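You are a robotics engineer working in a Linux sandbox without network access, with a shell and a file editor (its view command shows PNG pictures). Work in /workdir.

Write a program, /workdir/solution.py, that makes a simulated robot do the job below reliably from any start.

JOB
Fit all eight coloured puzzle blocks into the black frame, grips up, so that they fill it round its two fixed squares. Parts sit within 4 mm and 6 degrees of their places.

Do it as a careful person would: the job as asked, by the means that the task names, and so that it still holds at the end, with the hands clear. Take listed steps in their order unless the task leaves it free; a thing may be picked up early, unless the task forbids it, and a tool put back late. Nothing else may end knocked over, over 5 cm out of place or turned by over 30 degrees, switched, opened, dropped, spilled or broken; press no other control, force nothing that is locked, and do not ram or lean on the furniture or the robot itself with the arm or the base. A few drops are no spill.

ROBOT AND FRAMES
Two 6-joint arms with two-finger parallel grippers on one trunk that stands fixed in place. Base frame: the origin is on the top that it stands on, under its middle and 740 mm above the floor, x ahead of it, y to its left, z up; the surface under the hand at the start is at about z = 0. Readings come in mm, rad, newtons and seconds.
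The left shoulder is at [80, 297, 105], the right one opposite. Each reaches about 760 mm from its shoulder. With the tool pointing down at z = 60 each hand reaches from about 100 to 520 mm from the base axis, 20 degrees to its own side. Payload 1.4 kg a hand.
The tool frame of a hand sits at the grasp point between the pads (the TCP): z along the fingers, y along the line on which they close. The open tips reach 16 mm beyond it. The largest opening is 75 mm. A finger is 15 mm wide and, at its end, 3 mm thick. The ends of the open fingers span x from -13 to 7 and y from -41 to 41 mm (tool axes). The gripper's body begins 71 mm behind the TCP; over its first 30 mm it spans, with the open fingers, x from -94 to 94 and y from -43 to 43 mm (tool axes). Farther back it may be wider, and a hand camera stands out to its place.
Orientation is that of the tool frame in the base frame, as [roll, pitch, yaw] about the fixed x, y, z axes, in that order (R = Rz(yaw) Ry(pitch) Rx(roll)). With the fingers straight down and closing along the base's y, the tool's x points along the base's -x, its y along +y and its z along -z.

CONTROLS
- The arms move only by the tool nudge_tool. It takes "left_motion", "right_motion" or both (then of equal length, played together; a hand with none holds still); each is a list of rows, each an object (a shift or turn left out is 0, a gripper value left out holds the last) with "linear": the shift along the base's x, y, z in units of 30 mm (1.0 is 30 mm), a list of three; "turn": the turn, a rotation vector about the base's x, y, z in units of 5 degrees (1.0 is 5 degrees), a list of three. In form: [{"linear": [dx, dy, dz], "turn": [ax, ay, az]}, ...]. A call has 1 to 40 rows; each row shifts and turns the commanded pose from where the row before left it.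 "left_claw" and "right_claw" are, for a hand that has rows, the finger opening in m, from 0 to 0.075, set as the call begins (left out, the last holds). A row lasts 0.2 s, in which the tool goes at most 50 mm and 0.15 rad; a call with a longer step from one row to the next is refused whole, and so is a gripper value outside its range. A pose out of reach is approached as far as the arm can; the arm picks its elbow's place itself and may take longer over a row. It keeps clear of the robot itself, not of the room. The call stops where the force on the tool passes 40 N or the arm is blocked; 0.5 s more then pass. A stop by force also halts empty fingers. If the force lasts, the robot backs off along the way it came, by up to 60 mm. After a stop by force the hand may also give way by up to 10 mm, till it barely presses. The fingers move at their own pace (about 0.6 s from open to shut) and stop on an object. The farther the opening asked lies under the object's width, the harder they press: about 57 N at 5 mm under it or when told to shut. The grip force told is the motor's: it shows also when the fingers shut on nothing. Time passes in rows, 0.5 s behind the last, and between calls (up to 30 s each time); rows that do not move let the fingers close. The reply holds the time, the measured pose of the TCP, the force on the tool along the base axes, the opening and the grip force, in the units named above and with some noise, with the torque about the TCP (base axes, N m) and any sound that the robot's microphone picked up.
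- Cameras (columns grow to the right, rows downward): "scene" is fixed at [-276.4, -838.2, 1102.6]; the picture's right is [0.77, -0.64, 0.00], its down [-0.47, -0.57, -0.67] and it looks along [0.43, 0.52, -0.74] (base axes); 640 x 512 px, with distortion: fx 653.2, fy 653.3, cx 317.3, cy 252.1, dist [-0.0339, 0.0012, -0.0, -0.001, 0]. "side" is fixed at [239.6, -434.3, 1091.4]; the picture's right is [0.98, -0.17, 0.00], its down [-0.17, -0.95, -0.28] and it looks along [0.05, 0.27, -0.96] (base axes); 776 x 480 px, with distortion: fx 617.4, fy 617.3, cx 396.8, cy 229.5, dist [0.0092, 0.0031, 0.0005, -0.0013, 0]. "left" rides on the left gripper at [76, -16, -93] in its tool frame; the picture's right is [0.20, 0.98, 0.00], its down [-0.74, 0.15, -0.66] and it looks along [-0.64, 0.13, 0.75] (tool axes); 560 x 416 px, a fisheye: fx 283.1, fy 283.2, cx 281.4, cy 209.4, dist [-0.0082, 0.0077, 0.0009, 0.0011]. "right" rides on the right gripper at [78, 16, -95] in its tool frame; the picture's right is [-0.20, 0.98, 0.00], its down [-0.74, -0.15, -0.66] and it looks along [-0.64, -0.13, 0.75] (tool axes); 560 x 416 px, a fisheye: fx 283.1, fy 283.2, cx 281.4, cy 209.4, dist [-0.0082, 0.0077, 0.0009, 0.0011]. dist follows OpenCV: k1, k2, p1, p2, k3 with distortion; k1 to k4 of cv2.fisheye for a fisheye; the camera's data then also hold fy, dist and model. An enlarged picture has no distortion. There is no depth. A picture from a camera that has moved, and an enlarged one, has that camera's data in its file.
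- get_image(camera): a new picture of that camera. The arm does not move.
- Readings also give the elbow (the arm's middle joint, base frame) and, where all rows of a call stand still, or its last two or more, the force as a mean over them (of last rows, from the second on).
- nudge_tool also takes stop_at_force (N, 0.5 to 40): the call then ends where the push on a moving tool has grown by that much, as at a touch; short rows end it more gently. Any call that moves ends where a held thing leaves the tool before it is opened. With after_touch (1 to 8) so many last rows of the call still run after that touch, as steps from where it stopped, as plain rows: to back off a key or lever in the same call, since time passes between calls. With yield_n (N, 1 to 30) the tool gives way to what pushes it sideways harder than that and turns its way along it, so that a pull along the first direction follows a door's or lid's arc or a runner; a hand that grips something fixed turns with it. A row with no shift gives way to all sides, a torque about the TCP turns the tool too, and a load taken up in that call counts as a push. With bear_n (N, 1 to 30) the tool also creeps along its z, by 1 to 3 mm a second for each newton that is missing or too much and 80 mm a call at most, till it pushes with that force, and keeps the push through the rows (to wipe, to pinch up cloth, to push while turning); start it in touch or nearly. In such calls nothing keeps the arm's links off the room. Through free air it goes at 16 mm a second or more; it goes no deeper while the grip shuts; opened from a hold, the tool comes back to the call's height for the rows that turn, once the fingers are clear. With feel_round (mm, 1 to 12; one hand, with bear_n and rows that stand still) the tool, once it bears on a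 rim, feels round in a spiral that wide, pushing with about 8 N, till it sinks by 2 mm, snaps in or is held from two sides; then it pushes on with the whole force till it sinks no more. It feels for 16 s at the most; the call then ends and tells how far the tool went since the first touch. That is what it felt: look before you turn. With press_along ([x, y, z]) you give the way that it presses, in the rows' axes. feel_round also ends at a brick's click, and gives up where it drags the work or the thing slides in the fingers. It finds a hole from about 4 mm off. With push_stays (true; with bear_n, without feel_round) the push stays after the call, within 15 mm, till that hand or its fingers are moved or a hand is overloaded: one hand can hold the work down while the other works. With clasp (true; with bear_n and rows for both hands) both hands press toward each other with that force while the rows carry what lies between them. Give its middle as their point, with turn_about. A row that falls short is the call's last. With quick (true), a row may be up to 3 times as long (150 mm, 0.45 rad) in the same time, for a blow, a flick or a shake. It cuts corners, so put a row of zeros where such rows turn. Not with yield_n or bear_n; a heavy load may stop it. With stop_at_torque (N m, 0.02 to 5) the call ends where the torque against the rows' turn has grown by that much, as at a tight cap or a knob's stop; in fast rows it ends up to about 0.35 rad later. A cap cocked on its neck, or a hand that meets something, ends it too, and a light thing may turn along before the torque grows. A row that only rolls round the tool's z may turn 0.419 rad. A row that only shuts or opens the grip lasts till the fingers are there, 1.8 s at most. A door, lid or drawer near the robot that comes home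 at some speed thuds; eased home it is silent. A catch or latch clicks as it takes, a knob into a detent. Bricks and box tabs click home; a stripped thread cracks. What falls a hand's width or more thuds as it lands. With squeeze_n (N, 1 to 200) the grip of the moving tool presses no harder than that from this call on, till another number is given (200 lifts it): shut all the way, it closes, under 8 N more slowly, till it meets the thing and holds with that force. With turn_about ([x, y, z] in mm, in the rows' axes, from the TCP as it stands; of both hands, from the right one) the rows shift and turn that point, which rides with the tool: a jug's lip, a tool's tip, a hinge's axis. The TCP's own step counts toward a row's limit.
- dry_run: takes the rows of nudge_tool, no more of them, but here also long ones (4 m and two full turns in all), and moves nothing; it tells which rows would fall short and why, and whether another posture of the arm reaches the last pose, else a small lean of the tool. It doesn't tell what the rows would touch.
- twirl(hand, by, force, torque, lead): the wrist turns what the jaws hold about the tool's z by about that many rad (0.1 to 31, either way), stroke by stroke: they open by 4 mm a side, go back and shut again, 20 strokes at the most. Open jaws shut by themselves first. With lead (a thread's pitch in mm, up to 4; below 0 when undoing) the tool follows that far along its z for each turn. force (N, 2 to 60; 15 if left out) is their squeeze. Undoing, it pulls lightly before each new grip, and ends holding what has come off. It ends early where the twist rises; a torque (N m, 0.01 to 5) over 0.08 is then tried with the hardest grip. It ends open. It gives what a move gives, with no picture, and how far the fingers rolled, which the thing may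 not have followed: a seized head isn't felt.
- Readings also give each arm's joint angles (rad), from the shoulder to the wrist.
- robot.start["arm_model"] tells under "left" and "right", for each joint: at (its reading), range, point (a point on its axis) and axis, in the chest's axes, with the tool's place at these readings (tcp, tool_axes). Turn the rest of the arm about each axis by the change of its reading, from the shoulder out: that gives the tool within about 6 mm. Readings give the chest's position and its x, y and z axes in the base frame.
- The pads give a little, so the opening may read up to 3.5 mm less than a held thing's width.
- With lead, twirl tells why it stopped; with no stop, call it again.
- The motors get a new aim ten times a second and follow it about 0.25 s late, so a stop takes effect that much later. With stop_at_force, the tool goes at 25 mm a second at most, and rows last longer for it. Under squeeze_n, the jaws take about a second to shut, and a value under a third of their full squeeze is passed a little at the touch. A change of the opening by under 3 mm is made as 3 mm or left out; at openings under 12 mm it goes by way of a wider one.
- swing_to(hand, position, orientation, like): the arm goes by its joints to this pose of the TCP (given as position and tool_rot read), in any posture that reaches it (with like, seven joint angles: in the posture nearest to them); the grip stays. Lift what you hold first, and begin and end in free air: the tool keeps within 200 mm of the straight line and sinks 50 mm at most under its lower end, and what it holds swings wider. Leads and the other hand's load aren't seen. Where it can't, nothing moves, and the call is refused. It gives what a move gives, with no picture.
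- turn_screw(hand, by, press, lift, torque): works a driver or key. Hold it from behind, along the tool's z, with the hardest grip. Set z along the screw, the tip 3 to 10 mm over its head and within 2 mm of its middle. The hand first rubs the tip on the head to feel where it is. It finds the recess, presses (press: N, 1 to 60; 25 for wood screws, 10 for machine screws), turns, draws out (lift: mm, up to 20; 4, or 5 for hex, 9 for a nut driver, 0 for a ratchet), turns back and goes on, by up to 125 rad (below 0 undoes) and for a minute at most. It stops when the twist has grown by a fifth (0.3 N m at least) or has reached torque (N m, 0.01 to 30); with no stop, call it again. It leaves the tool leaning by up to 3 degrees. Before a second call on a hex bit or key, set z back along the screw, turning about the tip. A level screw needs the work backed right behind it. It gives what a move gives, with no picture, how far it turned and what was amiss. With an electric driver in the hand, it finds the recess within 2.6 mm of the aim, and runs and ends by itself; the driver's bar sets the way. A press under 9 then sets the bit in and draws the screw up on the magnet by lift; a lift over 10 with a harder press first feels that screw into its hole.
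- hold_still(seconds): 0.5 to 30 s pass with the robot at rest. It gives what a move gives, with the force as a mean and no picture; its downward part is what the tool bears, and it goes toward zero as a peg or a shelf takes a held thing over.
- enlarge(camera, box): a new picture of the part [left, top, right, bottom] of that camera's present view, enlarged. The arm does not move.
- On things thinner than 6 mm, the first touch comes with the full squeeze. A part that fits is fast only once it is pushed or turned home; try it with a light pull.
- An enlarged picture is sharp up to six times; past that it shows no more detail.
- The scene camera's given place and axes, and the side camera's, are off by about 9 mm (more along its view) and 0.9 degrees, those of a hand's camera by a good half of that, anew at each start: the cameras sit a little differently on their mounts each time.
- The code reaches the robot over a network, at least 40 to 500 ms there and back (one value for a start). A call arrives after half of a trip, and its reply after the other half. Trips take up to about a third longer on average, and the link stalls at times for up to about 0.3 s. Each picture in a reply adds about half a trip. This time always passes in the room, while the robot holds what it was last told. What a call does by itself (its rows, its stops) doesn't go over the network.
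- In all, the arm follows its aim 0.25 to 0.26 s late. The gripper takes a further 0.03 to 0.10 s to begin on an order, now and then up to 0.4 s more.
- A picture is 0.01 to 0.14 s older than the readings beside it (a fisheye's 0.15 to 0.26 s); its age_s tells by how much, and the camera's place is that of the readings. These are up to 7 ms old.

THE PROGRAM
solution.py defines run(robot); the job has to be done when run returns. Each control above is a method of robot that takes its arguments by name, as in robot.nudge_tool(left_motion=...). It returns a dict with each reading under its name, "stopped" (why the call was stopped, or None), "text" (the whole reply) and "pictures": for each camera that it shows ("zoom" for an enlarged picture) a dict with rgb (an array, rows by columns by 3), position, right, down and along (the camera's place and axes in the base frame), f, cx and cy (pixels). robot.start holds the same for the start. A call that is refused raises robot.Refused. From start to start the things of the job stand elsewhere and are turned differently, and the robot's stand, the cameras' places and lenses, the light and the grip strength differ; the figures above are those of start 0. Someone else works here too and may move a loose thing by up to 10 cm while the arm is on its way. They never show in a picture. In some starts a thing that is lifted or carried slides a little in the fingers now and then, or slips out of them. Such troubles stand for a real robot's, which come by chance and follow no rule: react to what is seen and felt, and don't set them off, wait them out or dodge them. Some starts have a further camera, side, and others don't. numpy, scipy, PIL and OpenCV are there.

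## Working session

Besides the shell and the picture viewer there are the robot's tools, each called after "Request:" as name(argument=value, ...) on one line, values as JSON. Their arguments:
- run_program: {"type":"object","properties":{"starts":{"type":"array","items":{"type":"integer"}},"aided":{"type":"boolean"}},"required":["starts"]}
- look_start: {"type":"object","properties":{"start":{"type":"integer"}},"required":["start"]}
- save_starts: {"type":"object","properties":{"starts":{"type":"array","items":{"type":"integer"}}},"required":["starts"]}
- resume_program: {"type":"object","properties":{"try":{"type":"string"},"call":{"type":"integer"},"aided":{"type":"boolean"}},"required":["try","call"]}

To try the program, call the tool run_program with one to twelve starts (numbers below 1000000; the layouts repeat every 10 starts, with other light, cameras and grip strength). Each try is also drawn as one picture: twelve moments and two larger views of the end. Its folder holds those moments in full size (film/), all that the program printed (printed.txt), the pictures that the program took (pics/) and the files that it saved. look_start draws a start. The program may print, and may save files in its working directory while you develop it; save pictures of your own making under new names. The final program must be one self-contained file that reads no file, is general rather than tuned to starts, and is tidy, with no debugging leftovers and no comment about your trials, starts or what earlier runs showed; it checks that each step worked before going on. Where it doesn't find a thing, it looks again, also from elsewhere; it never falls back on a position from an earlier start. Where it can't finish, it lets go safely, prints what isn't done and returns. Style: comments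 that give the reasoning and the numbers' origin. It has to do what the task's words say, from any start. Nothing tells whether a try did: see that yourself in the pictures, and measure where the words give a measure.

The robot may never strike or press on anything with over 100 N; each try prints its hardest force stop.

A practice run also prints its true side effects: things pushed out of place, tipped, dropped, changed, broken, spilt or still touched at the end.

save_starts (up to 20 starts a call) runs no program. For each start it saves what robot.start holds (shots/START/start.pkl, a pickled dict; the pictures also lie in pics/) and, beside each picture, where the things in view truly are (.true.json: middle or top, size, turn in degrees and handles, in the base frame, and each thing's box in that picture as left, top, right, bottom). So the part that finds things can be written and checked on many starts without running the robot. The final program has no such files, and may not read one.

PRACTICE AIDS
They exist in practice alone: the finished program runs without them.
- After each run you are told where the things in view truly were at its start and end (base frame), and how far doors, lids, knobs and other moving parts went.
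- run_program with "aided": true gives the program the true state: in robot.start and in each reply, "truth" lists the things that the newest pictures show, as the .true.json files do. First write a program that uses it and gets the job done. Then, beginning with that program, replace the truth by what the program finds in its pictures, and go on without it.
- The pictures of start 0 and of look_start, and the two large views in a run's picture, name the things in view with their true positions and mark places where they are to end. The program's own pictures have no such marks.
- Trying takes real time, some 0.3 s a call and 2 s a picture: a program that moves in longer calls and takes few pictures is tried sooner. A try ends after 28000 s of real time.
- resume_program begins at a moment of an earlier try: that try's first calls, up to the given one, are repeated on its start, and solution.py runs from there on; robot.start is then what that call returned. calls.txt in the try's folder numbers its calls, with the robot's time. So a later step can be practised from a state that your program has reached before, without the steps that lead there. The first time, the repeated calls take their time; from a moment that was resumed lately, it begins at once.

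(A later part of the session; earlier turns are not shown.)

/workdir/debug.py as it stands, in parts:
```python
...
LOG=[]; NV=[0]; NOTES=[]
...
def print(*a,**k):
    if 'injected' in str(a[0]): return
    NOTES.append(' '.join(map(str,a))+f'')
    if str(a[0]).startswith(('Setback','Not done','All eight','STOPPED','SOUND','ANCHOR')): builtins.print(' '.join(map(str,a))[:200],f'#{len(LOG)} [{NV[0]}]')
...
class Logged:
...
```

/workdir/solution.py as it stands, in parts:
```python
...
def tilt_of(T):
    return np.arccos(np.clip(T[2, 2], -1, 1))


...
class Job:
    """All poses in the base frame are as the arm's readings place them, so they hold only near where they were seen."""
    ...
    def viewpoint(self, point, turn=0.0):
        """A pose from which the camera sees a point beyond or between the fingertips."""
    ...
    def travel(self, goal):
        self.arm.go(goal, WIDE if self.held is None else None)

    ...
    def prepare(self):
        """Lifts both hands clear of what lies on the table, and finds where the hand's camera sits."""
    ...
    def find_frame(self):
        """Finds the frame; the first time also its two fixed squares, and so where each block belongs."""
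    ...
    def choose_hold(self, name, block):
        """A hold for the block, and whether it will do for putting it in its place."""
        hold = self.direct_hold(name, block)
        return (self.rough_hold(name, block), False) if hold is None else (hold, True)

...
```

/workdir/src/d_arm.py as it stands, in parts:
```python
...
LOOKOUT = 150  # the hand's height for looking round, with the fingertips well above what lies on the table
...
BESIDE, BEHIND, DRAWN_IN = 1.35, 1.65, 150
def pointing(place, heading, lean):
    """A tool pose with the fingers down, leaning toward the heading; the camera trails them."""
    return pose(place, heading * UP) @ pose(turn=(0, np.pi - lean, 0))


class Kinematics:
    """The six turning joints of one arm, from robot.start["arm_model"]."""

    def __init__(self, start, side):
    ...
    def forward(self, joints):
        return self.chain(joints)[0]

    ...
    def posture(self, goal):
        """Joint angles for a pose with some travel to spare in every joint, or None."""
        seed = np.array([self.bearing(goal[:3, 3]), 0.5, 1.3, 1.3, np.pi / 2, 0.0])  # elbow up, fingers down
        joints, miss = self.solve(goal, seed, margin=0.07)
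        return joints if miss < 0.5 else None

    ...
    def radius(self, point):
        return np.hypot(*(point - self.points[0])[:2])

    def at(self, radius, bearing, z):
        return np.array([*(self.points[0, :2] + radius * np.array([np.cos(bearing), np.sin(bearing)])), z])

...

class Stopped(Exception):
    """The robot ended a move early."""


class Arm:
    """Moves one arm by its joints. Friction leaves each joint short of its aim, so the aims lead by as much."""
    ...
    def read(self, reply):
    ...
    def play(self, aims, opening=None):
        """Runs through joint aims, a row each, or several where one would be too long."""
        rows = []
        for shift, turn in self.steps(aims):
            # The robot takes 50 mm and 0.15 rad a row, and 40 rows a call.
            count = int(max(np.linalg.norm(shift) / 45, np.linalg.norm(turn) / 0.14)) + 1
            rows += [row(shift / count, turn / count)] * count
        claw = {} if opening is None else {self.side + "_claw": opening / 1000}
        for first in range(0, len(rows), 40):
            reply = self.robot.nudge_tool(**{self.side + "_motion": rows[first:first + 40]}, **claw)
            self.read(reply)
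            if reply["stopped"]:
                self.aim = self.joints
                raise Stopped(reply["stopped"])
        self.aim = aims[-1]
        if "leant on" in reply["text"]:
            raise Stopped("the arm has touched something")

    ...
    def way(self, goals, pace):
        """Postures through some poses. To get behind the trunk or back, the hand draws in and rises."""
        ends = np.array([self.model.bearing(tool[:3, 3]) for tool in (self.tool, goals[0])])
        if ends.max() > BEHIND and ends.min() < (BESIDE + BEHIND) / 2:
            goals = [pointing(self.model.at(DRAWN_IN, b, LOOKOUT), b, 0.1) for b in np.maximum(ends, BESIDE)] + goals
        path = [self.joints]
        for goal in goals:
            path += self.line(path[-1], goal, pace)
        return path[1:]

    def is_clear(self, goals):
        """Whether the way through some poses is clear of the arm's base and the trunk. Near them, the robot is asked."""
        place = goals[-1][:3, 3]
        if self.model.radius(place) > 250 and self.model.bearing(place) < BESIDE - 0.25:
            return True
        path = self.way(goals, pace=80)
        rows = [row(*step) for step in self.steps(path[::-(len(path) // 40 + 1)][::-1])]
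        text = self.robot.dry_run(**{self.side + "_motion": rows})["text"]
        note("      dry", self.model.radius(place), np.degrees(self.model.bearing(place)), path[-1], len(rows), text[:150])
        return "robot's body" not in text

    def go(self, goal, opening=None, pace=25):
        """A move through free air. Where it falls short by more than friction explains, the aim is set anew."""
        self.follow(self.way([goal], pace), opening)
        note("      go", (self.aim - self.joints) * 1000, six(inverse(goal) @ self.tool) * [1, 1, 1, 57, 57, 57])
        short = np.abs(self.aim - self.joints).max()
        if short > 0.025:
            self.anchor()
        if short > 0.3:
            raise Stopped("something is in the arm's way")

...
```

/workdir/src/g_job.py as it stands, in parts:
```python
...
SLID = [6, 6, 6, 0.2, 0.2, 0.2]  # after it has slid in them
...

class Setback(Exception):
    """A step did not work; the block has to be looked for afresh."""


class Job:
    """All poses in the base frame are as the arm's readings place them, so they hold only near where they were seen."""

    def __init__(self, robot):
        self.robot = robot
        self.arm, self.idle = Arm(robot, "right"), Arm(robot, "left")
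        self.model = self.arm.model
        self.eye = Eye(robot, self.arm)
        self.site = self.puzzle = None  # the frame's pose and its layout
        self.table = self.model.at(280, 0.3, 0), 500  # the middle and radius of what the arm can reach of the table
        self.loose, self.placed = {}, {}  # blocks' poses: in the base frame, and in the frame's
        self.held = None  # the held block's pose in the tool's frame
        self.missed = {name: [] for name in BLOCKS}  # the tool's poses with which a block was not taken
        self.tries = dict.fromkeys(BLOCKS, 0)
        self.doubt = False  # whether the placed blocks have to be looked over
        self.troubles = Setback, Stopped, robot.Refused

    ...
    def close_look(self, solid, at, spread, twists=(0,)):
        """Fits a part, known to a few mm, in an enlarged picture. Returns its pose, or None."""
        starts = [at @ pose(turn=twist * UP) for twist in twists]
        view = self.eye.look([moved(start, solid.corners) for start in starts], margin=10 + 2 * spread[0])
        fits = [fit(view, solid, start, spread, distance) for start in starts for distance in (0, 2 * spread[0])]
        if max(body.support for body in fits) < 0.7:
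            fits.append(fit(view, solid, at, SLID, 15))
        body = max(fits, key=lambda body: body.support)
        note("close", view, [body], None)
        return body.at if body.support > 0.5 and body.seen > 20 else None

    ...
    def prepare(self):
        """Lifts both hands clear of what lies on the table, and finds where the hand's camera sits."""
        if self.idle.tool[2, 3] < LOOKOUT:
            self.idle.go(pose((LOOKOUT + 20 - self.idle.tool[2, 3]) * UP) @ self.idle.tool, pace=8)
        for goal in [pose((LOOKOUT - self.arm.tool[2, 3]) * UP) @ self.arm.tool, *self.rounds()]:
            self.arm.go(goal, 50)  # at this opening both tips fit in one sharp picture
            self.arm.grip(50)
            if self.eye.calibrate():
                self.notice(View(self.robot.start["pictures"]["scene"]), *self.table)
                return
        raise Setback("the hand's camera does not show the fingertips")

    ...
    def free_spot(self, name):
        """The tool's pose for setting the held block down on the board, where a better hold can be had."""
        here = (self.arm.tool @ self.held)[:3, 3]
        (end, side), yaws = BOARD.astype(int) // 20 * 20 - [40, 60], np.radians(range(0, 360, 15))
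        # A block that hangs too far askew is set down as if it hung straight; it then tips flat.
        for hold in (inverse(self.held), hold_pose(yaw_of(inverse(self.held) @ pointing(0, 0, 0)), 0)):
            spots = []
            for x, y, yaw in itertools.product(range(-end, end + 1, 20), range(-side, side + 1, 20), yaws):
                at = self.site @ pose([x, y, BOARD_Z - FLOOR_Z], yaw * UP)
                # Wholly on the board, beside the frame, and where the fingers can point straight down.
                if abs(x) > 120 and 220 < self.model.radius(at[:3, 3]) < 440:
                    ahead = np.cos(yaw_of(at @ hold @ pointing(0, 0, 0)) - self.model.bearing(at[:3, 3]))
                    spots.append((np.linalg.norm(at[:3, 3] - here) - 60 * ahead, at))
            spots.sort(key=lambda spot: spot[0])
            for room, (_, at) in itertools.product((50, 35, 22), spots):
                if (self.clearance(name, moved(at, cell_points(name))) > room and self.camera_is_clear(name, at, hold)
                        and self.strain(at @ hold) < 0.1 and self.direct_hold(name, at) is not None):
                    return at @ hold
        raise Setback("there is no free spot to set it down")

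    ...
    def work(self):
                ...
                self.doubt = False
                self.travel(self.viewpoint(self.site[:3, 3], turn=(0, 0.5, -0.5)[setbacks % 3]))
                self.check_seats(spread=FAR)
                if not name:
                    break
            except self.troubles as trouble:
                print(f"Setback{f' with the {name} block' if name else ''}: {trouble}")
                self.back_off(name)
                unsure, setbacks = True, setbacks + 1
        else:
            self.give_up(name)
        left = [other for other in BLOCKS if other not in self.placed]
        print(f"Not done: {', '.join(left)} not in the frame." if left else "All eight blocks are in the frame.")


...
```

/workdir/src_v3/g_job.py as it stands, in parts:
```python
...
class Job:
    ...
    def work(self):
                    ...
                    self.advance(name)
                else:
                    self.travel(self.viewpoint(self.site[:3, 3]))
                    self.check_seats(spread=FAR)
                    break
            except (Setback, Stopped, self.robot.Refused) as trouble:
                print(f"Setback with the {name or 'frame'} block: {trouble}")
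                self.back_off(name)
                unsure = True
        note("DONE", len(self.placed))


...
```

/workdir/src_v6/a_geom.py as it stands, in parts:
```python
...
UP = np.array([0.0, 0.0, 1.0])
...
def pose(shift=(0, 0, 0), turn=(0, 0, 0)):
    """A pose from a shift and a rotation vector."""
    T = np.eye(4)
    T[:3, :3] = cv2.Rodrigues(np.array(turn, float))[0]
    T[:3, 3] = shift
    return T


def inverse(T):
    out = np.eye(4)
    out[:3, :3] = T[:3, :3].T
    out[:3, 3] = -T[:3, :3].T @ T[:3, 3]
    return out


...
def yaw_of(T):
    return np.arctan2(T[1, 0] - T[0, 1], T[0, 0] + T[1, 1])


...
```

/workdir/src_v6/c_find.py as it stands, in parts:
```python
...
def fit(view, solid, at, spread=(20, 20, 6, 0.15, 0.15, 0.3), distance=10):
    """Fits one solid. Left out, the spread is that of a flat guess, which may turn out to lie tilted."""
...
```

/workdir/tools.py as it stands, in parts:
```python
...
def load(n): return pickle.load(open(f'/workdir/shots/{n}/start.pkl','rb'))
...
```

```bash
cd /workdir; cp -r src src_v7; python3 - <<'E'
import re
def sub(f,a,b):
    t=open(f).read(); assert t.count(a)==1,(f,a,t.count(a)); open(f,'w').write(t.replace(a,b))
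sub('src/g_job.py',"fits.append(fit(view, solid, at, SLID, 15))","fits.append(fit(view, solid, at, SLID, max(15, 3 * spread[0])))")
sub('src/d_arm.py','''        """Postures through some poses. To get behind the trunk or back, the hand draws in and rises."""
        ends = np.array([self.model.bearing(tool[:3, 3]) for tool in (self.tool, goals[0])])
        if ends.max() > BEHIND and ends.min() < (BESIDE + BEHIND) / 2:
            goals = [pointing(self.model.at(DRAWN_IN, b, LOOKOUT), b, 0.1) for b in np.maximum(ends, BESIDE)] + goals
''','''        """Postures through some poses. To get behind the trunk or back, the hand draws in and rises."""
        ends = self.tool, goals[0]
        bearings = np.array([self.model.bearing(tool[:3, 3]) for tool in ends])
        if bearings.max() > BEHIND and bearings.min() < (BESIDE + BEHIND) / 2:
            # Back there it has no room to roll, so it does that in front.
            roll = pose(turn=(bearings.max() - heading_of(ends[bearings.argmax()])) * UP)
            goals = [pointing(self.model.at(DRAWN_IN, bearing, LOOKOUT), bearing, 0.1) @ roll
                     for bearing in np.maximum(bearings, BESIDE)] + goals
''')
sub('src/d_arm.py','''    return pose(place, heading * UP) @ pose(turn=(0, np.pi - lean, 0))
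''','''    return pose(place, heading * UP) @ pose(turn=(0, np.pi - lean, 0))


def heading_of(tool):
    return yaw_of(tool @ pointing(0, 0, 0))
''')
sub('src/d_arm.py','''        """Whether the way through some poses is clear of the arm's base and the trunk. Near them, the robot is asked."""''',
'''        """Whether the way through some poses is clear of the arm's base and the trunk. Near them, a dry run tells."""''')
t=open('src/g_job.py').read()
t=t.replace("yaw_of(inverse(self.held) @ pointing(0, 0, 0))","heading_of(inverse(self.held))").replace("yaw_of(at @ hold @ pointing(0, 0, 0))","heading_of(at @ hold)")
open('src/g_job.py','w').write(t)
sub('src/g_job.py','''        """Lifts both hands clear of what lies on the table, and finds where the hand's camera sits."""
        if self.idle.tool[2, 3] < LOOKOUT:
            self.idle.go(pose((LOOKOUT + 20 - self.idle.tool[2, 3]) * UP) @ self.idle.tool, pace=8)
''','''        """Lifts both hands clear of what lies on the table, and finds where the hand's camera sits."""
        idle = self.idle
        if idle.tool[2, 3] < LOOKOUT:
            idle.go(pose((LOOKOUT + 20 - idle.tool[2, 3]) * UP) @ idle.tool, pace=8)
        idle.go(pointing(idle.model.at(220, 0.5, LOOKOUT + 30), 0.5, 0.2))  # aside, out of the other hand's way
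''')
E
grep -n "pointing(0, 0, 0)" src/*.py; grep -n "def yaw_of" -A4 src/a_geom.py; cat > t37.py <<'E'
from dev import *
class R: pass
for s in (0,1,3):
    r=R(); r.start=load(s); a=Arm(r,'left'); m=a.model
    goal=pointing(m.at(220,0.5,180),0.5,0.2)
    print(s,a.joints,m.posture(goal))
    for j in a.way([goal],25): T=m.forward(j); print('  ',T[:3,3],j)
r.start=load(0); a=Arm(r,'right'); m=a.model
print(r.start['arm_model']['right']['axis'])
for h in (-1.2,1.1):
    b=np.radians(111); T=pointing(m.at(174,b,60),b+h,0); a.joints=m.posture(T); a.tool=T
    for j in a.way([pointing(m.at(330,0,60),0.3,0)],80): T=m.forward(j); print('  %.0f %.0f %.0f %.0f'%(m.radius(T[:3,3]),np.degrees(m.bearing(T[:3,3])),T[2,3],np.degrees(heading_of(T)-m.bearing(T[:3,3]))),j)
E
python3 t37.py
```

```text
src/d_arm.py:20:    return yaw_of(tool @ pointing(0, 0, 0))
81:def yaw_of(T):
82-    return np.arctan2(T[1, 0] - T[0, 1], T[0, 0] + T[1, 1])
83-
84-
85-def tilt_of(T):
0 [ 0.17  -0.367  1.949  1.059  1.523  0.175] [-0.5   -0.189  1.761  1.37   1.571 -0.   ]
   [302.159 246.323 177.943] [ 0.156 -0.364  1.944  1.066  1.524  0.171]
   [302.59  257.158 178.066] [ 0.116 -0.353  1.931  1.086  1.527  0.16 ]
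   [302.295 274.1   178.261] [ 0.053 -0.336  1.911  1.117  1.531  0.144]
   [300.21  295.5   178.513] [-0.028 -0.314  1.886  1.156  1.536  0.122]
   [295.562 319.208 178.8  ] [-0.119 -0.289  1.859  1.2    1.543  0.098]
   [288.279 342.88  179.098] [-0.215 -0.264  1.832  1.244  1.55   0.073]
   [279.102 364.374 179.385] [-0.306 -0.24   1.808  1.285  1.556  0.049]
   [269.425 382.078 179.634] [-0.386 -0.219  1.788  1.321  1.562  0.029]
   [260.925 395.042 179.831] [-0.448 -0.203  1.773  1.348  1.567  0.013]
   [255.123 402.868 179.955] [-0.487 -0.193  1.764  1.364  1.57   0.003]
   [253.066 405.476 179.998] [-0.5   -0.189  1.761  1.37   1.571 -0.   ]
1 [0.192 0.07  1.742 1.337 1.559 0.183] [-0.5   -0.189  1.76   1.371  1.571 -0.   ]
   [299.404 246.969 129.053] [0.178 0.065 1.744 1.337 1.559 0.179]
   [299.972 257.656 132.127] [0.137 0.048 1.747 1.338 1.56  0.168]
   [299.908 274.392 136.972] [0.072 0.022 1.751 1.34  1.561 0.151]
   [298.136 295.576 143.197] [-0.011 -0.01   1.756  1.343  1.562  0.129]
   [293.871 319.108 150.296] [-0.106 -0.046  1.759  1.347  1.564  0.104]
   [286.999 342.68  157.696] [-0.205 -0.083  1.762  1.352  1.565  0.077]
   [278.216 364.158 164.797] [-0.299 -0.118  1.763  1.358  1.567  0.053]
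   [268.876 381.911 171.024] [-0.381 -0.148  1.762  1.363  1.569  0.031]
   [260.624 394.952 175.871] [-0.446 -0.17   1.761  1.367  1.57   0.014]
   [254.972 402.843 178.945] [-0.486 -0.184  1.76   1.37   1.571  0.004]
   [252.966 405.476 179.998] [-0.5   -0.189  1.76   1.371  1.571 -0.   ]
3 [0.011 0.437 1.34  1.373 1.56  0.017] [-0.5   -0.189  1.76   1.371  1.571  0.   ]
   [395.834 297.1   113.847] [0.002 0.425 1.352 1.369 1.56  0.017]
   [389.921 305.69  117.208] [-0.024  0.391  1.386  1.36   1.561  0.016]
   [380.075 318.718 122.555] [-0.064  0.337  1.436  1.347  1.562  0.014]
   [366.503 334.493 129.524] [-0.117  0.268  1.496  1.335  1.563  0.012]
   [349.778 351.099 137.64 ] [-0.179  0.19   1.557  1.326  1.564  0.01 ]
   [330.919 366.754 146.349] [-0.245  0.108  1.614  1.323  1.565  0.008]
   [311.33  380.128 155.058] [-0.311  0.028  1.663  1.327  1.567  0.006]
   [292.613 390.516 163.173] [-0.373 -0.044  1.702  1.336  1.568  0.004]
   [276.322 397.836 170.142] [-0.426 -0.105  1.729  1.348  1.569  0.002]
   [263.759 402.453 175.49 ] [-0.466 -0.151  1.747  1.359  1.57   0.001]
   [255.857 404.914 178.852] [-0.491 -0.179  1.757  1.368  1.571  0.   ]
   [253.166 405.676 179.998] [-0.5   -0.189  1.76   1.371  1.571  0.   ]
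[[0.0, 0.0, 1.0], [-0.0104, 0.9999, 0.0], [0.0, 0.0, 0.0], [-0.0104, 0.9999, 0.0], [-0.0104, 0.9999, 0.0], [-0.9999, -0.0104, 0.0138], [-0.014, 0.0132, -0.9998]]
  170 111 73 -69 [ 1.718 -0.312  2.293  1.146  1.567  0.98 ]
  162 111 105 -69 [ 1.699 -0.393  2.217  1.27   1.558  0.962]
  154 111 137 -69 [ 1.678 -0.452  2.124  1.387  1.548  0.942]
  150 111 150 -69 [ 1.669 -0.47   2.08   1.434  1.544  0.933]
  150 108 150 -69 [ 1.613 -0.47   2.08   1.434  1.544  0.933]
  150 99 150 -69 [ 1.466 -0.47   2.08   1.434  1.544  0.933]
  150 89 150 -69 [ 1.285 -0.47   2.08   1.434  1.544  0.933]
  150 81 150 -69 [ 1.138 -0.47   2.08   1.434  1.544  0.933]
  150 77 150 -69 [ 1.082 -0.47   2.08   1.434  1.544  0.933]
  157 74 147 -65 [ 1.051 -0.435  2.075  1.409  1.546  0.897]
  176 66 137 -56 [ 0.956 -0.336  2.052  1.342  1.55   0.785]
  206 53 122 -42 [ 0.799 -0.185  1.998  1.261  1.555  0.603]
  240 39 105 -26 [ 0.6   -0.01   1.91   1.193  1.56   0.376]
  274 24 88 -9 [0.391 0.156 1.801 1.155 1.564 0.137]
  304 11 73 5 [ 0.206  0.291  1.695  1.141  1.567 -0.072]
  323 3 63 14 [ 0.08   0.377  1.62   1.141  1.57  -0.214]
  330 0 60 17 [ 0.035  0.407  1.593  1.142  1.571 -0.265]
  170 111 73 63 [ 2.143 -0.298  2.283  1.142  1.574 -0.894]
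  162 111 105 63 [ 2.161 -0.38   2.208  1.265  1.583 -0.877]
  154 111 137 63 [ 2.179 -0.439  2.115  1.382  1.592 -0.859]
  150 111 150 63 [ 2.188 -0.457  2.072  1.429  1.595 -0.851]
  150 108 150 63 [ 2.132 -0.457  2.072  1.429  1.595 -0.851]
  150 99 150 63 [ 1.985 -0.457  2.072  1.429  1.595 -0.851]
  150 89 150 63 [ 1.803 -0.457  2.072  1.429  1.595 -0.851]
  150 81 150 63 [ 1.657 -0.457  2.072  1.429  1.595 -0.851]
  150 77 150 63 [ 1.6   -0.457  2.072  1.429  1.595 -0.851]
  157 74 147 61 [ 1.533 -0.426  2.069  1.406  1.594 -0.836]
  176 66 137 56 [ 1.348 -0.337  2.052  1.342  1.59  -0.788]
  206 53 122 49 [ 1.084 -0.197  2.009  1.262  1.586 -0.703]
  240 39 105 40 [ 0.785 -0.03   1.93   1.192  1.582 -0.591]
  274 24 88 31 [ 0.494  0.137  1.823  1.151  1.578 -0.47 ]
  304 11 73 24 [ 0.251  0.279  1.711  1.137  1.574 -0.364]
  323 3 63 19 [ 0.091  0.373  1.625  1.139  1.572 -0.291]
  330 0 60 17 [ 0.035  0.407  1.593  1.142  1.571 -0.265]
```

```bash
cd /workdir; cat src/[a-y]_*.py debug.py near.py > solution.py; python3 -c "import solution"
```

```text
(no output)
```

Request:
run_program(starts=[78,76,105], aided=true)

```text
start 78: the program ran to its end; ended at 157 s after 122 calls; force stops 0; side effects: none; picture: runs/032_start78/film.png
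truly, at the start (base frame, mm): puzzle block middle [156.0, 32.0, 22.0], turned -57.0 degrees; puzzle block middle [344.0, -22.0, 22.0], turned -122.0 degrees; puzzle block middle [255.0, -315.0, 22.0], turned 69.0 degrees; puzzle block middle [125.0, -73.0, 22.0], turned -149.0 degrees; puzzle block middle [474.0, -136.0, 22.0], turned 10.0 degrees; puzzle block middle [549.0, -417.0, 22.0], turned 81.0 degrees; puzzle block middle [197.0, -180.0, 22.0], turned 100.0 degrees; puzzle block middle [355.0, -400.0, 22.0], turned 136.0 degrees; puzzle frame middle [378.0, -237.0, 16.0], turned -45.0 degrees; puzzle board middle [378.0, -237.0, 7.0], turned -45.0 degrees; orange t-shirt middle [307.0, 210.0, 35.0], its own corners (two of the hem, then the upper outer ends) [[247.0, 164.0, 2.0], [295.0, 227.0, 2.0], [392.0, 148.0, 1.0], [209.0, 229.0, 1.0]], the middle of its top edge [412.0, 229.0, 2.0], 17% lying open; green t-shirt middle [828.0, -309.0, 38.0], its own corners (two of the hem, then the upper outer ends) [[884.0, -333.0, 2.0], [820.0, -321.0, 1.0], [771.0, -227.0, 1.0], [852.0, -259.0, 1.0]], the middle of its top edge [812.0, -285.0, 64.0], 16% lying open
truly, at the end (base frame, mm): puzzle block middle [156.0, 32.0, 22.0], turned -57.0 degrees; puzzle block middle [344.0, -22.0, 22.0], turned -122.0 degrees; puzzle block middle [255.0, -315.0, 22.0], turned 69.0 degrees; puzzle block middle [125.0, -73.0, 22.0], turned -149.0 degrees; puzzle block middle [474.0, -136.0, 22.0], turned 10.0 degrees; puzzle block middle [549.0, -417.0, 22.0], turned 81.0 degrees; puzzle block middle [197.0, -180.0, 22.0], turned 100.0 degrees; puzzle block middle [355.0, -400.0, 22.0], turned 136.0 degrees; puzzle frame middle [378.0, -237.0, 16.0], turned -45.0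 degrees; puzzle board middle [378.0, -237.0, 7.0], turned -45.0 degrees; orange t-shirt middle [307.0, 210.0, 35.0], its own corners (two of the hem, then the upper outer ends) [[247.0, 164.0, 2.0], [295.0, 227.0, 2.0], [392.0, 148.0, 1.0], [209.0, 229.0, 1.0]], the middle of its top edge [412.0, 229.0, 2.0], 17% lying open; green t-shirt middle [828.0, -309.0, 38.0], its own corners (two of the hem, then the upper outer ends) [[884.0, -333.0, 2.0], [820.0, -321.0, 1.0], [771.0, -227.0, 1.0], [852.0, -259.0, 1.0]], the middle of its top edge [812.0, -285.0, 64.0], 16% lying open
e commanded pose is now the measured one #25 [0]
STOPPED 29 stopped in row 7 (left hand): the arm was blocked (forearm on something outside); the commanded pose is now the measured one #29 [0]
Setback: stopped in row 7 (left hand): the arm was blocked (forearm on something outside); the commanded pose is now the measured one #29 [0]
STOPPED 31 stopped in row 6 (left hand): the arm was blocked; the commanded pose is now the measured one #31 [0]
Setback: stopped in row 6 (left hand): the arm was blocked; the commanded pose is now the measured one #31 [0]
STOPPED 35 stopped in row 7 (left hand): the arm was blocked (forearm on something outside); the commanded pose is now the measured one #35 [0]
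Setback: stopped in row 7 (left hand): the arm was blocked (forearm on something outside); the commanded pose is now the measured one #35 [0]
STOPPED 37 stopped in row 6 (left hand): the arm was blocked (forearm on something outside); the commanded pose is now the measured one #37 [0]
Setback: stopped in row 6 (left hand): the arm was blocked (forearm on something outside); the commanded pose is now the measured one #37 [0]
STOPPED 39 stopped in row 7 (left hand): the arm was blocked (forearm on something outside); the commanded pose is now the measured one #39 [0]
Setback: stopped in row 7 (left hand): the arm was blocked (forearm on something outside); the commanded pose is now the measured one #39 [0]
STOPPED 41 stopped in row 7 (left hand): the arm was blocked (forearm on something outside); the commanded pose is now the measured one #41 [0]
Setback: stopped in row 7 (left hand): the arm was blocked (forearm on something outside); the commanded pose is now the measured one #41 [0]
Setback: something is in the arm's way #45 [0]
Setback: something is in the arm's way #49 [0]
Setback: something is in the arm's way #53 [0]
Setback: something is in the arm's way #57 [0]
Setback: something is in the arm's way #61 [0]
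Setback: something is in the arm's way #65 [0]
Setback: something is in the arm's way #69 [0]
Setback: something is in the arm's way #73 [0]
Setback: something is in the arm's way #77 [0]
Setback: something is in the arm's way #81 [0]
Setback: something is in the arm's way #85 [0]
Setback: something is in the arm's way #89 [0]
Setback: something is in the arm's way #93 [0]
Setback: something is in the arm's way #97 [0]
Setback: something is in the arm's way #101 [0]
Not done: red, orange, yellow, green, teal, blue, purple, white not in the frame. #107 [0]

start 76: the program ran to its end; ended at 161 s after 86 calls; force stops 0; side effects: none; picture: runs/032_start76/film.png
truly, at the start (base frame, mm): puzzle block middle [157.0, 27.0, 21.0], turned -26.0 degrees; puzzle block middle [385.0, -23.0, 22.0], turned 158.0 degrees; puzzle block middle [508.0, -384.0, 22.0], turned 22.0 degrees; puzzle block middle [122.0, -88.0, 22.0], turned 120.0 degrees; puzzle block middle [582.0, -170.0, 22.0], turned -5.0 degrees; puzzle block middle [562.0, -435.0, 22.0], turned 45.0 degrees; puzzle block middle [303.0, 25.0, 22.0], turned -108.0 degrees; puzzle block middle [666.0, -311.0, 22.0], turned -79.0 degrees; orange t-shirt middle [341.0, 247.0, 34.0], its own corners (two of the hem, then the upper outer ends) [[283.0, 199.0, 2.0], [330.0, 263.0, 2.0], [427.0, 183.0, 1.0], [244.0, 264.0, 1.0]], the middle of its top edge [449.0, 267.0, 2.0], 18% lying open; puzzle frame middle [414.0, -202.0, 16.0], turned -45.0 degrees; puzzle board middle [414.0, -202.0, 7.0], turned -45.0 degrees
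truly, at the end (base frame, mm): puzzle block middle [157.0, 27.0, 21.0], turned -26.0 degrees; puzzle block middle [385.0, -23.0, 22.0], turned 158.0 degrees; puzzle block middle [508.0, -384.0, 22.0], turned 22.0 degrees; puzzle block middle [122.0, -88.0, 22.0], turned 120.0 degrees; puzzle block middle [582.0, -170.0, 22.0], turned -5.0 degrees; puzzle block middle [562.0, -435.0, 22.0], turned 45.0 degrees; puzzle block middle [303.0, 25.0, 22.0], turned -108.0 degrees; puzzle block middle [666.0, -311.0, 22.0], turned -79.0 degrees; puzzle frame middle [414.0, -202.0, 16.0], turned -45.0 degrees; puzzle board middle [414.0, -202.0, 7.0], turned -45.0 degrees; orange t-shirt middle [341.0, 247.0, 34.0], its own corners (two of the hem, then the upper outer ends) [[283.0, 199.0, 2.0], [330.0, 263.0, 2.0], [427.0, 183.0, 1.0], [244.0, 264.0, 1.0]], the middle of its top edge [449.0, 267.0, 2.0], 18% lying open
]
Setback: stopped in row 6 (left hand): the arm was blocked; the commanded pose is now the measured one #34 [0]
STOPPED 38 stopped in row 6 (left hand): the arm was blocked (forearm on something outside); the commanded pose is now the measured one #38 [0]
Setback: stopped in row 6 (left hand): the arm was blocked (forearm on something outside); the commanded pose is now the measured one #38 [0]
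STOPPED 40 stopped in row 7 (left hand): the arm was blocked; the commanded pose is now the measured one #40 [0]
Setback: stopped in row 7 (left hand): the arm was blocked; the commanded pose is now the measured one #40 [0]
STOPPED 44 stopped in row 7 (left hand): the arm was blocked (forearm on something outside); the commanded pose is now the measured one #44 [0]
Setback: stopped in row 7 (left hand): the arm was blocked (forearm on something outside); the commanded pose is now the measured one #44 [0]
STOPPED 48 stopped in row 8 (left hand): the arm was blocked (forearm on something outside); the commanded pose is now the measured one #48 [0]
Setback: stopped in row 8 (left hand): the arm was blocked (forearm on something outside); the commanded pose is now the measured one #48 [0]
STOPPED 50 stopped in row 8 (left hand): the arm was blocked (forearm on something outside); the commanded pose is now the measured one #50 [0]
Setback: stopped in row 8 (left hand): the arm was blocked (forearm on something outside); the commanded pose is now the measured one #50 [0]
STOPPED 52 stopped in row 8 (left hand): the arm was blocked; the commanded pose is now the measured one #52 [0]
Setback: stopped in row 8 (left hand): the arm was blocked; the commanded pose is now the measured one #52 [0]
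Setback: the arm has touched something #56 [0]
Setback: the arm has touched something #58 [0]
Setback: the arm has touched something #60 [0]
Setback: the arm has touched something #62 [0]
Setback: the arm has touched something #64 [0]
Setback: the arm has touched something #66 [0]
Setback: the arm has touched something #68 [0]
Setback: the arm has touched something #70 [0]
Setback: the arm has touched something #72 [0]
Setback: the arm has touched something #74 [0]
Setback: the arm has touched something #76 [0]
Setback: the arm has touched something #78 [0]
Setback: the arm has touched something #80 [0]
Setback: the arm has touched something #82 [0]
Setback: the arm has touched something #84 [0]
Not done: red, orange, yellow, green, teal, blue, purple, white not in the frame. #86 [0]

start 105: the program ran to its end; ended at 164 s after 122 calls; force stops 0; side effects: none; picture: runs/032_start105/film.png
truly, at the start (base frame, mm): puzzle block middle [193.0, -18.0, 22.0], turned 66.0 degrees; puzzle block middle [484.0, -158.0, 22.0], turned -9.0 degrees; puzzle block middle [537.0, -400.0, 22.0], turned -137.0 degrees; puzzle block middle [72.0, -140.0, 21.0], turned -94.0 degrees; puzzle block middle [563.0, -236.0, 22.0], turned -65.0 degrees; puzzle block middle [557.0, -488.0, 22.0], turned -1.0 degrees; puzzle block middle [208.0, -247.0, 22.0], turned -69.0 degrees; puzzle block middle [626.0, -320.0, 22.0], turned 109.0 degrees; orange t-shirt middle [307.0, 210.0, 35.0], its own corners (two of the hem, then the upper outer ends) [[247.0, 164.0, 2.0], [295.0, 227.0, 2.0], [392.0, 148.0, 1.0], [209.0, 229.0, 1.0]], the middle of its top edge [412.0, 229.0, 2.0], 17% lying open; puzzle frame middle [378.0, -237.0, 16.0], turned -45.0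 degrees; puzzle board middle [378.0, -237.0, 7.0], turned -45.0 degrees
truly, at the end (base frame, mm): puzzle block middle [193.0, -18.0, 22.0], turned 66.0 degrees; puzzle block middle [484.0, -158.0, 22.0], turned -9.0 degrees; puzzle block middle [537.0, -400.0, 22.0], turned -137.0 degrees; puzzle block middle [72.0, -140.0, 21.0], turned -94.0 degrees; puzzle block middle [563.0, -236.0, 22.0], turned -65.0 degrees; puzzle block middle [557.0, -488.0, 22.0], turned -1.0 degrees; puzzle block middle [208.0, -247.0, 22.0], turned -69.0 degrees; puzzle block middle [626.0, -320.0, 22.0], turned 109.0 degrees; orange t-shirt middle [307.0, 210.0, 35.0], its own corners (two of the hem, then the upper outer ends) [[247.0, 164.0, 2.0], [295.0, 227.0, 2.0], [392.0, 148.0, 1.0], [209.0, 229.0, 1.0]], the middle of its top edge [412.0, 229.0, 2.0], 17% lying open; puzzle frame middle [378.0, -237.0, 16.0], turned -45.0 degrees; puzzle board middle [378.0, -237.0, 7.0], turned -45.0 degrees
opped in row 6 (left hand): the arm was blocked (forearm on something outside); the commanded pose is now the measured one #27 [0]
Setback: stopped in row 6 (left hand): the arm was blocked (forearm on something outside); the commanded pose is now the measured one #27 [0]
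STOPPED 31 stopped in row 6 (left hand): the arm was blocked (forearm on something outside); the commanded pose is now the measured one #31 [0]
Setback: stopped in row 6 (left hand): the arm was blocked (forearm on something outside); the commanded pose is now the measured one #31 [0]
STOPPED 35 stopped in row 6 (left hand): the arm was blocked (forearm on something outside); the commanded pose is now the measured one #35 [0]
Setback: stopped in row 6 (left hand): the arm was blocked (forearm on something outside); the commanded pose is now the measured one #35 [0]
STOPPED 37 stopped in row 6 (left hand): the arm was blocked (forearm on something outside); the commanded pose is now the measured one #37 [0]
Setback: stopped in row 6 (left hand): the arm was blocked (forearm on something outside); the commanded pose is now the measured one #37 [0]
STOPPED 39 stopped in row 6 (left hand): the arm was blocked (forearm on something outside); the commanded pose is now the measured one #39 [0]
Setback: stopped in row 6 (left hand): the arm was blocked (forearm on something outside); the commanded pose is now the measured one #39 [0]
STOPPED 43 stopped in row 7 (left hand): the arm was blocked (forearm on something outside); the commanded pose is now the measured one #43 [0]
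Setback: stopped in row 7 (left hand): the arm was blocked (forearm on something outside); the commanded pose is now the measured one #43 [0]
Setback: something is in the arm's way #45 [0]
Setback: something is in the arm's way #49 [0]
Setback: something is in the arm's way #53 [0]
Setback: something is in the arm's way #57 [0]
Setback: something is in the arm's way #61 [0]
Setback: something is in the arm's way #65 [0]
Setback: something is in the arm's way #69 [0]
Setback: something is in the arm's way #73 [0]
Setback: something is in the arm's way #77 [0]
Setback: something is in the arm's way #81 [0]
Setback: something is in the arm's way #85 [0]
Setback: something is in the arm's way #89 [0]
Setback: something is in the arm's way #93 [0]
Setback: something is in the arm's way #97 [0]
Setback: something is in the arm's way #101 [0]
Not done: red, orange, yellow, green, teal, blue, purple, white not in the frame. #107 [0]
```

View /workdir/runs/032_start78/film.png

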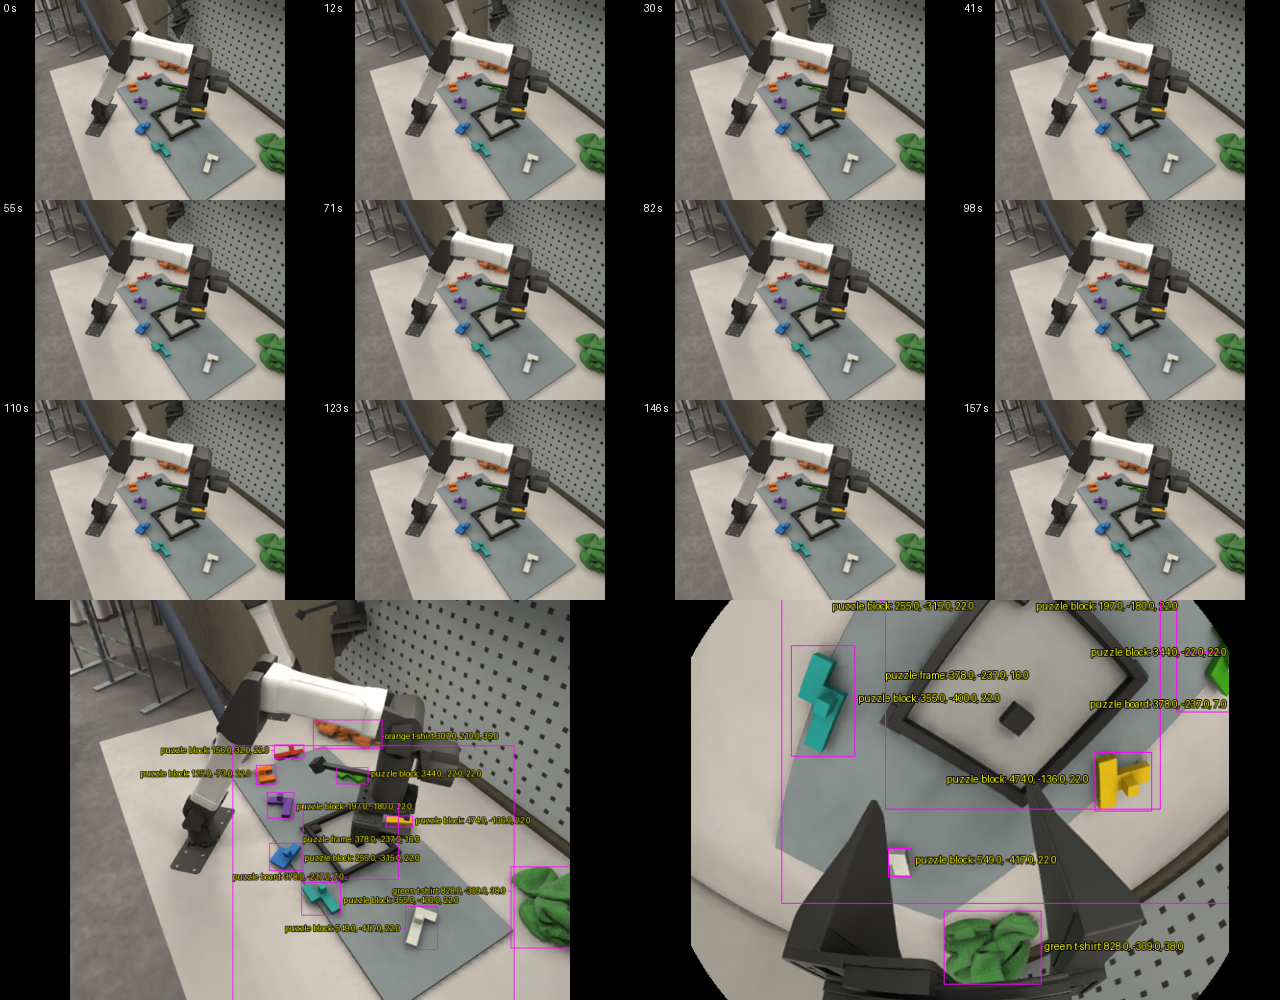

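```bash
cd /workdir; for s in 78 76 105; do head -12 runs/032_start$s/notes.txt | cut -c1-260; echo; done; grep -h "leant\|touched" runs/032_start76/notes.txt | head -3 | cut -c1-300
```

```text
STOPPED 1 stopped in row 9 (left hand): the arm was blocked; the commanded pose is now the measured one
TEXT 1 ["left joints allow a turn about the tool's z of: [2.269, -2.269]", 'the left forearm leant on something, up to 21 N', 'stops so far: 1']
Setback: stopped in row 9 (left hand): the arm was blocked; the commanded pose is now the measured one
TEXT 2 ['stops so far: 1']
TEXT 3 ['stops so far: 1']
      go [-0.   -0.01  0.02 -0.01  0.   -0.  ] [0. 0. 0. 0. 0. 0.] #3
TEXT 4 ['stops so far: 1']
STOPPED 5 stopped in row 7 (left hand): the arm was blocked (forearm on something outside); the commanded pose is now the measured one
TEXT 5 ["left joints allow a turn about the tool's z of: [2.269, -2.269]", 'the left forearm leant on something, up to 33 N', 'stops so far: 2']
Setback: stopped in row 7 (left hand): the arm was blocked (forearm on something outside); the commanded pose is now the measured one
TEXT 6 ['stops so far: 2']
TEXT 7 ['stops so far: 2']

TEXT 1 ["left joints allow a turn about the tool's z of: [2.269, -1.92]"]
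      go [ 3.34  2.55 -8.62  2.22  0.27 -0.49] [ 1.28  1.02  3.3   0.12 -0.4  -0.22] #1
STOPPED 2 stopped in row 8 (left hand): the arm was blocked; the commanded pose is now the measured one
TEXT 2 ["left joints allow a turn about the tool's z of: [2.269, -2.094]", 'the left forearm leant on something, up to 11 N', 'stops so far: 1']
Setback: stopped in row 8 (left hand): the arm was blocked; the commanded pose is now the measured one
TEXT 3 ['stops so far: 1']
TEXT 4 ['stops so far: 1']
      go [-0.   -0.01  0.02 -0.01  0.    0.  ] [0. 0. 0. 0. 0. 0.] #4
TEXT 5 ['stops so far: 1']
STOPPED 6 stopped in row 6 (left hand): the arm was blocked (forearm on something outside); the commanded pose is now the measured one
TEXT 6 ["left joints allow a turn about the tool's z of: [2.269, -2.094]", 'the left forearm leant on something, up to 25 N', 'stops so far: 2']
Setback: stopped in row 6 (left hand): the arm was blocked (forearm on something outside); the commanded pose is now the measured one

STOPPED 1 stopped in row 9 (left hand): the arm was blocked (forearm on something outside); the commanded pose is now the measured one
TEXT 1 ["left joints allow a turn about the tool's z of: [2.269, -2.269]", 'the left forearm leant on something, up to 21 N', 'stops so far: 1']
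Setback: stopped in row 9 (left hand): the arm was blocked (forearm on something outside); the commanded pose is now the measured one
TEXT 2 ['stops so far: 1']
TEXT 3 ['stops so far: 1']
      go [ 0. -0.  0. -0.  0.  0.] [0. 0. 0. 0. 0. 0.] #3
TEXT 4 ['stops so far: 1']
STOPPED 5 stopped in row 7 (left hand): the arm was blocked (forearm on something outside); the commanded pose is now the measured one
TEXT 5 ["left joints allow a turn about the tool's z of: [2.269, -2.269]", 'the left forearm leant on something, up to 36 N', 'hardest press of base, trunk or arm so far: 31 N', 'stops so far: 2']
Setback: stopped in row 7 (left hand): the arm was blocked (forearm on something outside); the commanded pose is now the measured one
TEXT 6 ['the left forearm leant on something, up to 15 N', 'hardest press of base, trunk or arm so far: 31 N', 'stops so far: 2']
STOPPED 7 stopped in row 6 (left hand): the arm was blocked (forearm on something outside); the commanded pose is now the measured one

TEXT 2 ["left joints allow a turn about the tool's z of: [2.269, -2.094]", 'the left forearm leant on something, up to 11 N', 'stops so far: 1']
TEXT 6 ["left joints allow a turn about the tool's z of: [2.269, -2.094]", 'the left forearm leant on something, up to 25 N', 'stops so far: 2']
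TEXT 10 ["left joints allow a turn about the tool's z of: [2.269, -2.094]", 'the left forearm leant on something, up to 25 N', 'stops so far: 3']
```

```bash
cd /workdir; python3 - <<'E'
def sub(f,a,b):
    t=open(f).read(); assert t.count(a)==1,(f,a,t.count(a)); open(f,'w').write(t.replace(a,b))
sub('src/g_job.py','''        idle = self.idle
        if idle.tool[2, 3] < LOOKOUT:
            idle.go(pose((LOOKOUT + 20 - idle.tool[2, 3]) * UP) @ idle.tool, pace=8)
        idle.go(pointing(idle.model.at(220, 0.5, LOOKOUT + 30), 0.5, 0.2))  # aside, out of the other hand's way
''','''        if self.idle.tool[2, 3] < LOOKOUT:  # straight up only: the bench's back wall may be close beside it
            self.idle.go(pose((LOOKOUT + 20 - self.idle.tool[2, 3]) * UP) @ self.idle.tool, pace=8)
''')
sub('src/g_job.py','''class Setback(Exception):
    """A step did not work; the block has to be looked for afresh."""


''','')
sub('src/g_job.py',"self.troubles = Setback, Stopped, robot.Refused","self.troubles = Setback, robot.Refused")
sub('src/g_job.py',"""                unsure, setbacks = True, setbacks + 1
""","""                unsure = True
                setbacks += 10 if isinstance(trouble, Bump) else 1  # the third bump ends the work
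""")
sub('src/d_arm.py','''class Stopped(Exception):
    """The robot ended a move early."""
''','''class Setback(Exception):
    """A step did not work; the block has to be looked for afresh."""


class Bump(Setback):
    """The arm has met something."""
''')
sub('src/d_arm.py','''                raise Stopped(reply["stopped"])''','''                raise (Bump if "blocked" in reply["stopped"] else Setback)(reply["stopped"])''')
sub('src/d_arm.py','''raise Stopped("the arm has touched something")''','''raise Bump("the arm has touched something")''')
sub('src/d_arm.py','''raise Stopped("something is in the arm's way")''','''raise Setback("the robot itself is in the arm's way")''')
sub('src/d_arm.py','''        """Whether the way through some poses is clear of the arm's base and the trunk. Near them, a dry run tells."""
        place = goals[-1][:3, 3]
        if self.model.radius(place) > 250 and self.model.bearing(place) < BESIDE - 0.25:
            return True
''','''        """Whether the way through some poses is clear of the robot itself. Near its parts, a dry run tells."""
        place = goals[-1][:3, 3]
        if self.model.radius(place) > 250 and self.model.bearing(place) < BESIDE - 0.25 and place[1] < 0:
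            return True  # far from the arm's base, the trunk and the other hand
''')
sub('src/d_arm.py','''return "robot's body" not in text''','''return "would meet" not in text''')
E
grep -n "Stopped" src/*.py; grep -h "STOPPED" runs/*/notes.txt runs/*/printed.txt 2>/dev/null | sed 's/STOPPED [0-9]* //; s/row [0-9]*/row N/; s/[0-9.]* N/X N/; s/#.*//' | sort | uniq -c | sort -rn | head -20; grep -h "would meet" runs/*/notes.txt | grep -o "would meet [a-z' ]*" | sort | uniq -c
```

```text
     32 stopped in rowX N (left hand): the arm was blocked (forearm on something outside); the commanded pose is now the measured one
     31 stopped in rowX N (left hand): the arm was blocked (forearm on something outside); the commanded pose is now the measured one 
     15 stopped in rowX N (right hand): the held thing left the tool; the commanded pose is now the measured one
     12 stopped in rowX N (right hand): the held thing left the tool; the commanded pose is now the measured one 
     11 stopped in rowX N (left hand): the arm was blocked; the commanded pose is now the measured one 
     11 stopped in rowX N (left hand): the arm was blocked; the commanded pose is now the measured one
      3 stopped in rowX N (right hand): the force on the tool passed its limit at 40 N (the readings are from after the stop); the commanded pose is now the measured one
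      3 stopped in rowX N (left hand): the arm was blocked (hand on something outside); the commanded pose is now the measured one 
      3 stopped in rowX N (left hand): the arm was blocked (hand on something outside); the commanded pose is now the measured one
      2 stopped in rowX N (right hand): the arm was blocked (hand on something outside); the commanded pose is now the measured one
      1 stopped in rowX N (right hand): the force on the tool passed its limit at 41 N (the readings are from after the stop); the commanded pose is now the measured one
      1 stopped in rowX N (right hand): the arm was blocked (forearm on the robot's body); the commanded pose is now the measured one 
      1 stopped in rowX N (right hand): the arm was blocked (forearm on the robot's body); the commanded pose is now the measured one
      1 stopped in rowX N (right hand): the arm was blocked (arm near the robot's body); the commanded pose is now the measured one 
      1 stopped in rowX N (right hand): the arm was blocked (arm near the robot's body); the commanded pose is now the measured one
   3636 would meet the robot's body
```

```bash
cd /workdir; python3 - <<'E'
def sub(f,a,b):
    t=open(f).read(); assert t.count(a)==1,(f,a,t.count(a)); open(f,'w').write(t.replace(a,b))
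sub('src/d_arm.py','''raise (Bump if "blocked" in reply["stopped"] else Setback)(reply["stopped"])''','''raise (Setback if "left the tool" in reply["stopped"] else Bump)(reply["stopped"])''')
E
cat > probe2.py <<'E'

def run(robot):
    L=Logged(robot); job=Job(L); m=job.model; out=[]
    job.prepare(); job.find_frame(); job.loose={}
    builtins.print('idle',job.idle.tool[:3,3])
    rng=np.random.default_rng(0)
    for y in (50,100,140):
        for x in (150,225,300,375,450):
            at=pose([x,y,4],rng.uniform(0,6.28)*UP); n=len(LOG)
            try:
                vp=job.viewpoint(at[:3,3]); ok=job.arm.is_clear([vp])
                job.travel(job.viewpoint(m.at(330,m.bearing(at[:3,3])-.15,0)))
                hold,direct=job.choose_hold('red',at)
                T=at@hold
                builtins.print(x,y,'r',round(m.radius(at[:3,3])),'view',ok,'direct',direct,'lean',round(np.degrees(np.pi-tilt_of(hold))),'head',round(np.degrees(heading_of(T)-m.bearing(T[:3,3]))),'calls',len(LOG)-n)
            except Setback as e: builtins.print(x,y,'view',ok,e,len(LOG)-n)
    open('notes.txt','w').write('\n'.join(NOTES))
E
cat src/[a-y]_*.py debug.py probe2.py > solution.py; python3 -c "import solution"
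```

```text
(no output)
```

Request:
run_program(starts=[76], aided=true)

```text
start 76: the program ran to its end; ended at 84 s after 111 calls; force stops 0; side effects: none; picture: runs/033_start76/film.png
truly, at the start (base frame, mm): puzzle block middle [157.0, 27.0, 21.0], turned -26.0 degrees; puzzle block middle [385.0, -23.0, 22.0], turned 158.0 degrees; puzzle block middle [508.0, -384.0, 22.0], turned 22.0 degrees; puzzle block middle [122.0, -88.0, 22.0], turned 120.0 degrees; puzzle block middle [582.0, -170.0, 22.0], turned -5.0 degrees; puzzle block middle [562.0, -435.0, 22.0], turned 45.0 degrees; puzzle block middle [303.0, 25.0, 22.0], turned -108.0 degrees; puzzle block middle [666.0, -311.0, 22.0], turned -79.0 degrees; orange t-shirt middle [341.0, 247.0, 34.0], its own corners (two of the hem, then the upper outer ends) [[283.0, 199.0, 2.0], [330.0, 263.0, 2.0], [427.0, 183.0, 1.0], [244.0, 264.0, 1.0]], the middle of its top edge [449.0, 267.0, 2.0], 18% lying open; puzzle frame middle [414.0, -202.0, 16.0], turned -45.0 degrees; puzzle board middle [414.0, -202.0, 7.0], turned -45.0 degrees
truly, at the end (base frame, mm): puzzle block middle [157.0, 27.0, 21.0], turned -26.0 degrees; puzzle block middle [385.0, -23.0, 22.0], turned 158.0 degrees; puzzle block middle [508.0, -384.0, 22.0], turned 22.0 degrees; puzzle block middle [122.0, -88.0, 22.0], turned 120.0 degrees; puzzle block middle [582.0, -170.0, 22.0], turned -5.0 degrees; puzzle block middle [562.0, -435.0, 22.0], turned 45.0 degrees; puzzle block middle [303.0, 25.0, 22.0], turned -108.0 degrees; puzzle block middle [666.0, -311.0, 22.0], turned -79.0 degrees; orange t-shirt middle [341.0, 247.0, 34.0], its own corners (two of the hem, then the upper outer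 ends) [[283.0, 199.0, 2.0], [330.0, 263.0, 2.0], [427.0, 183.0, 1.0], [244.0, 264.0, 1.0]], the middle of its top edge [449.0, 267.0, 2.0], 18% lying open; puzzle frame middle [414.0, -202.0, 16.0], turned -45.0 degrees; puzzle board middle [414.0, -202.0, 7.0], turned -45.0 degrees
idle [298.4 243.2 167.2]
150 50 r 361 view True direct True lean 0 head -26 calls 4
225 50 r 387 view True direct True lean 0 head -58 calls 3
300 50 r 424 view True direct True lean 6 head 49 calls 4
375 50 r 471 view True direct True lean 6 head 48 calls 3
450 50 r 524 view True direct True lean 18 head -19 calls 3
150 100 r 410 view True direct True lean 0 head 71 calls 4
225 100 r 433 view True direct True lean 12 head -30 calls 8
300 100 r 466 view True direct True lean 18 head 24 calls 12
375 100 r 509 view True direct True lean 12 head -36 calls 4
450 100 r 559 view True direct False lean 32 head 21 calls 5
150 140 r 449 view True direct True lean 6 head 35 calls 5
225 140 r 470 view True direct True lean 18 head 22 calls 8
300 140 r 501 view True direct False lean 36 head -23 calls 24
375 140 r 541 view True direct False lean 32 head 48 calls 8
450 140 r 588 view True direct False lean 40 head 34 calls 4
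```

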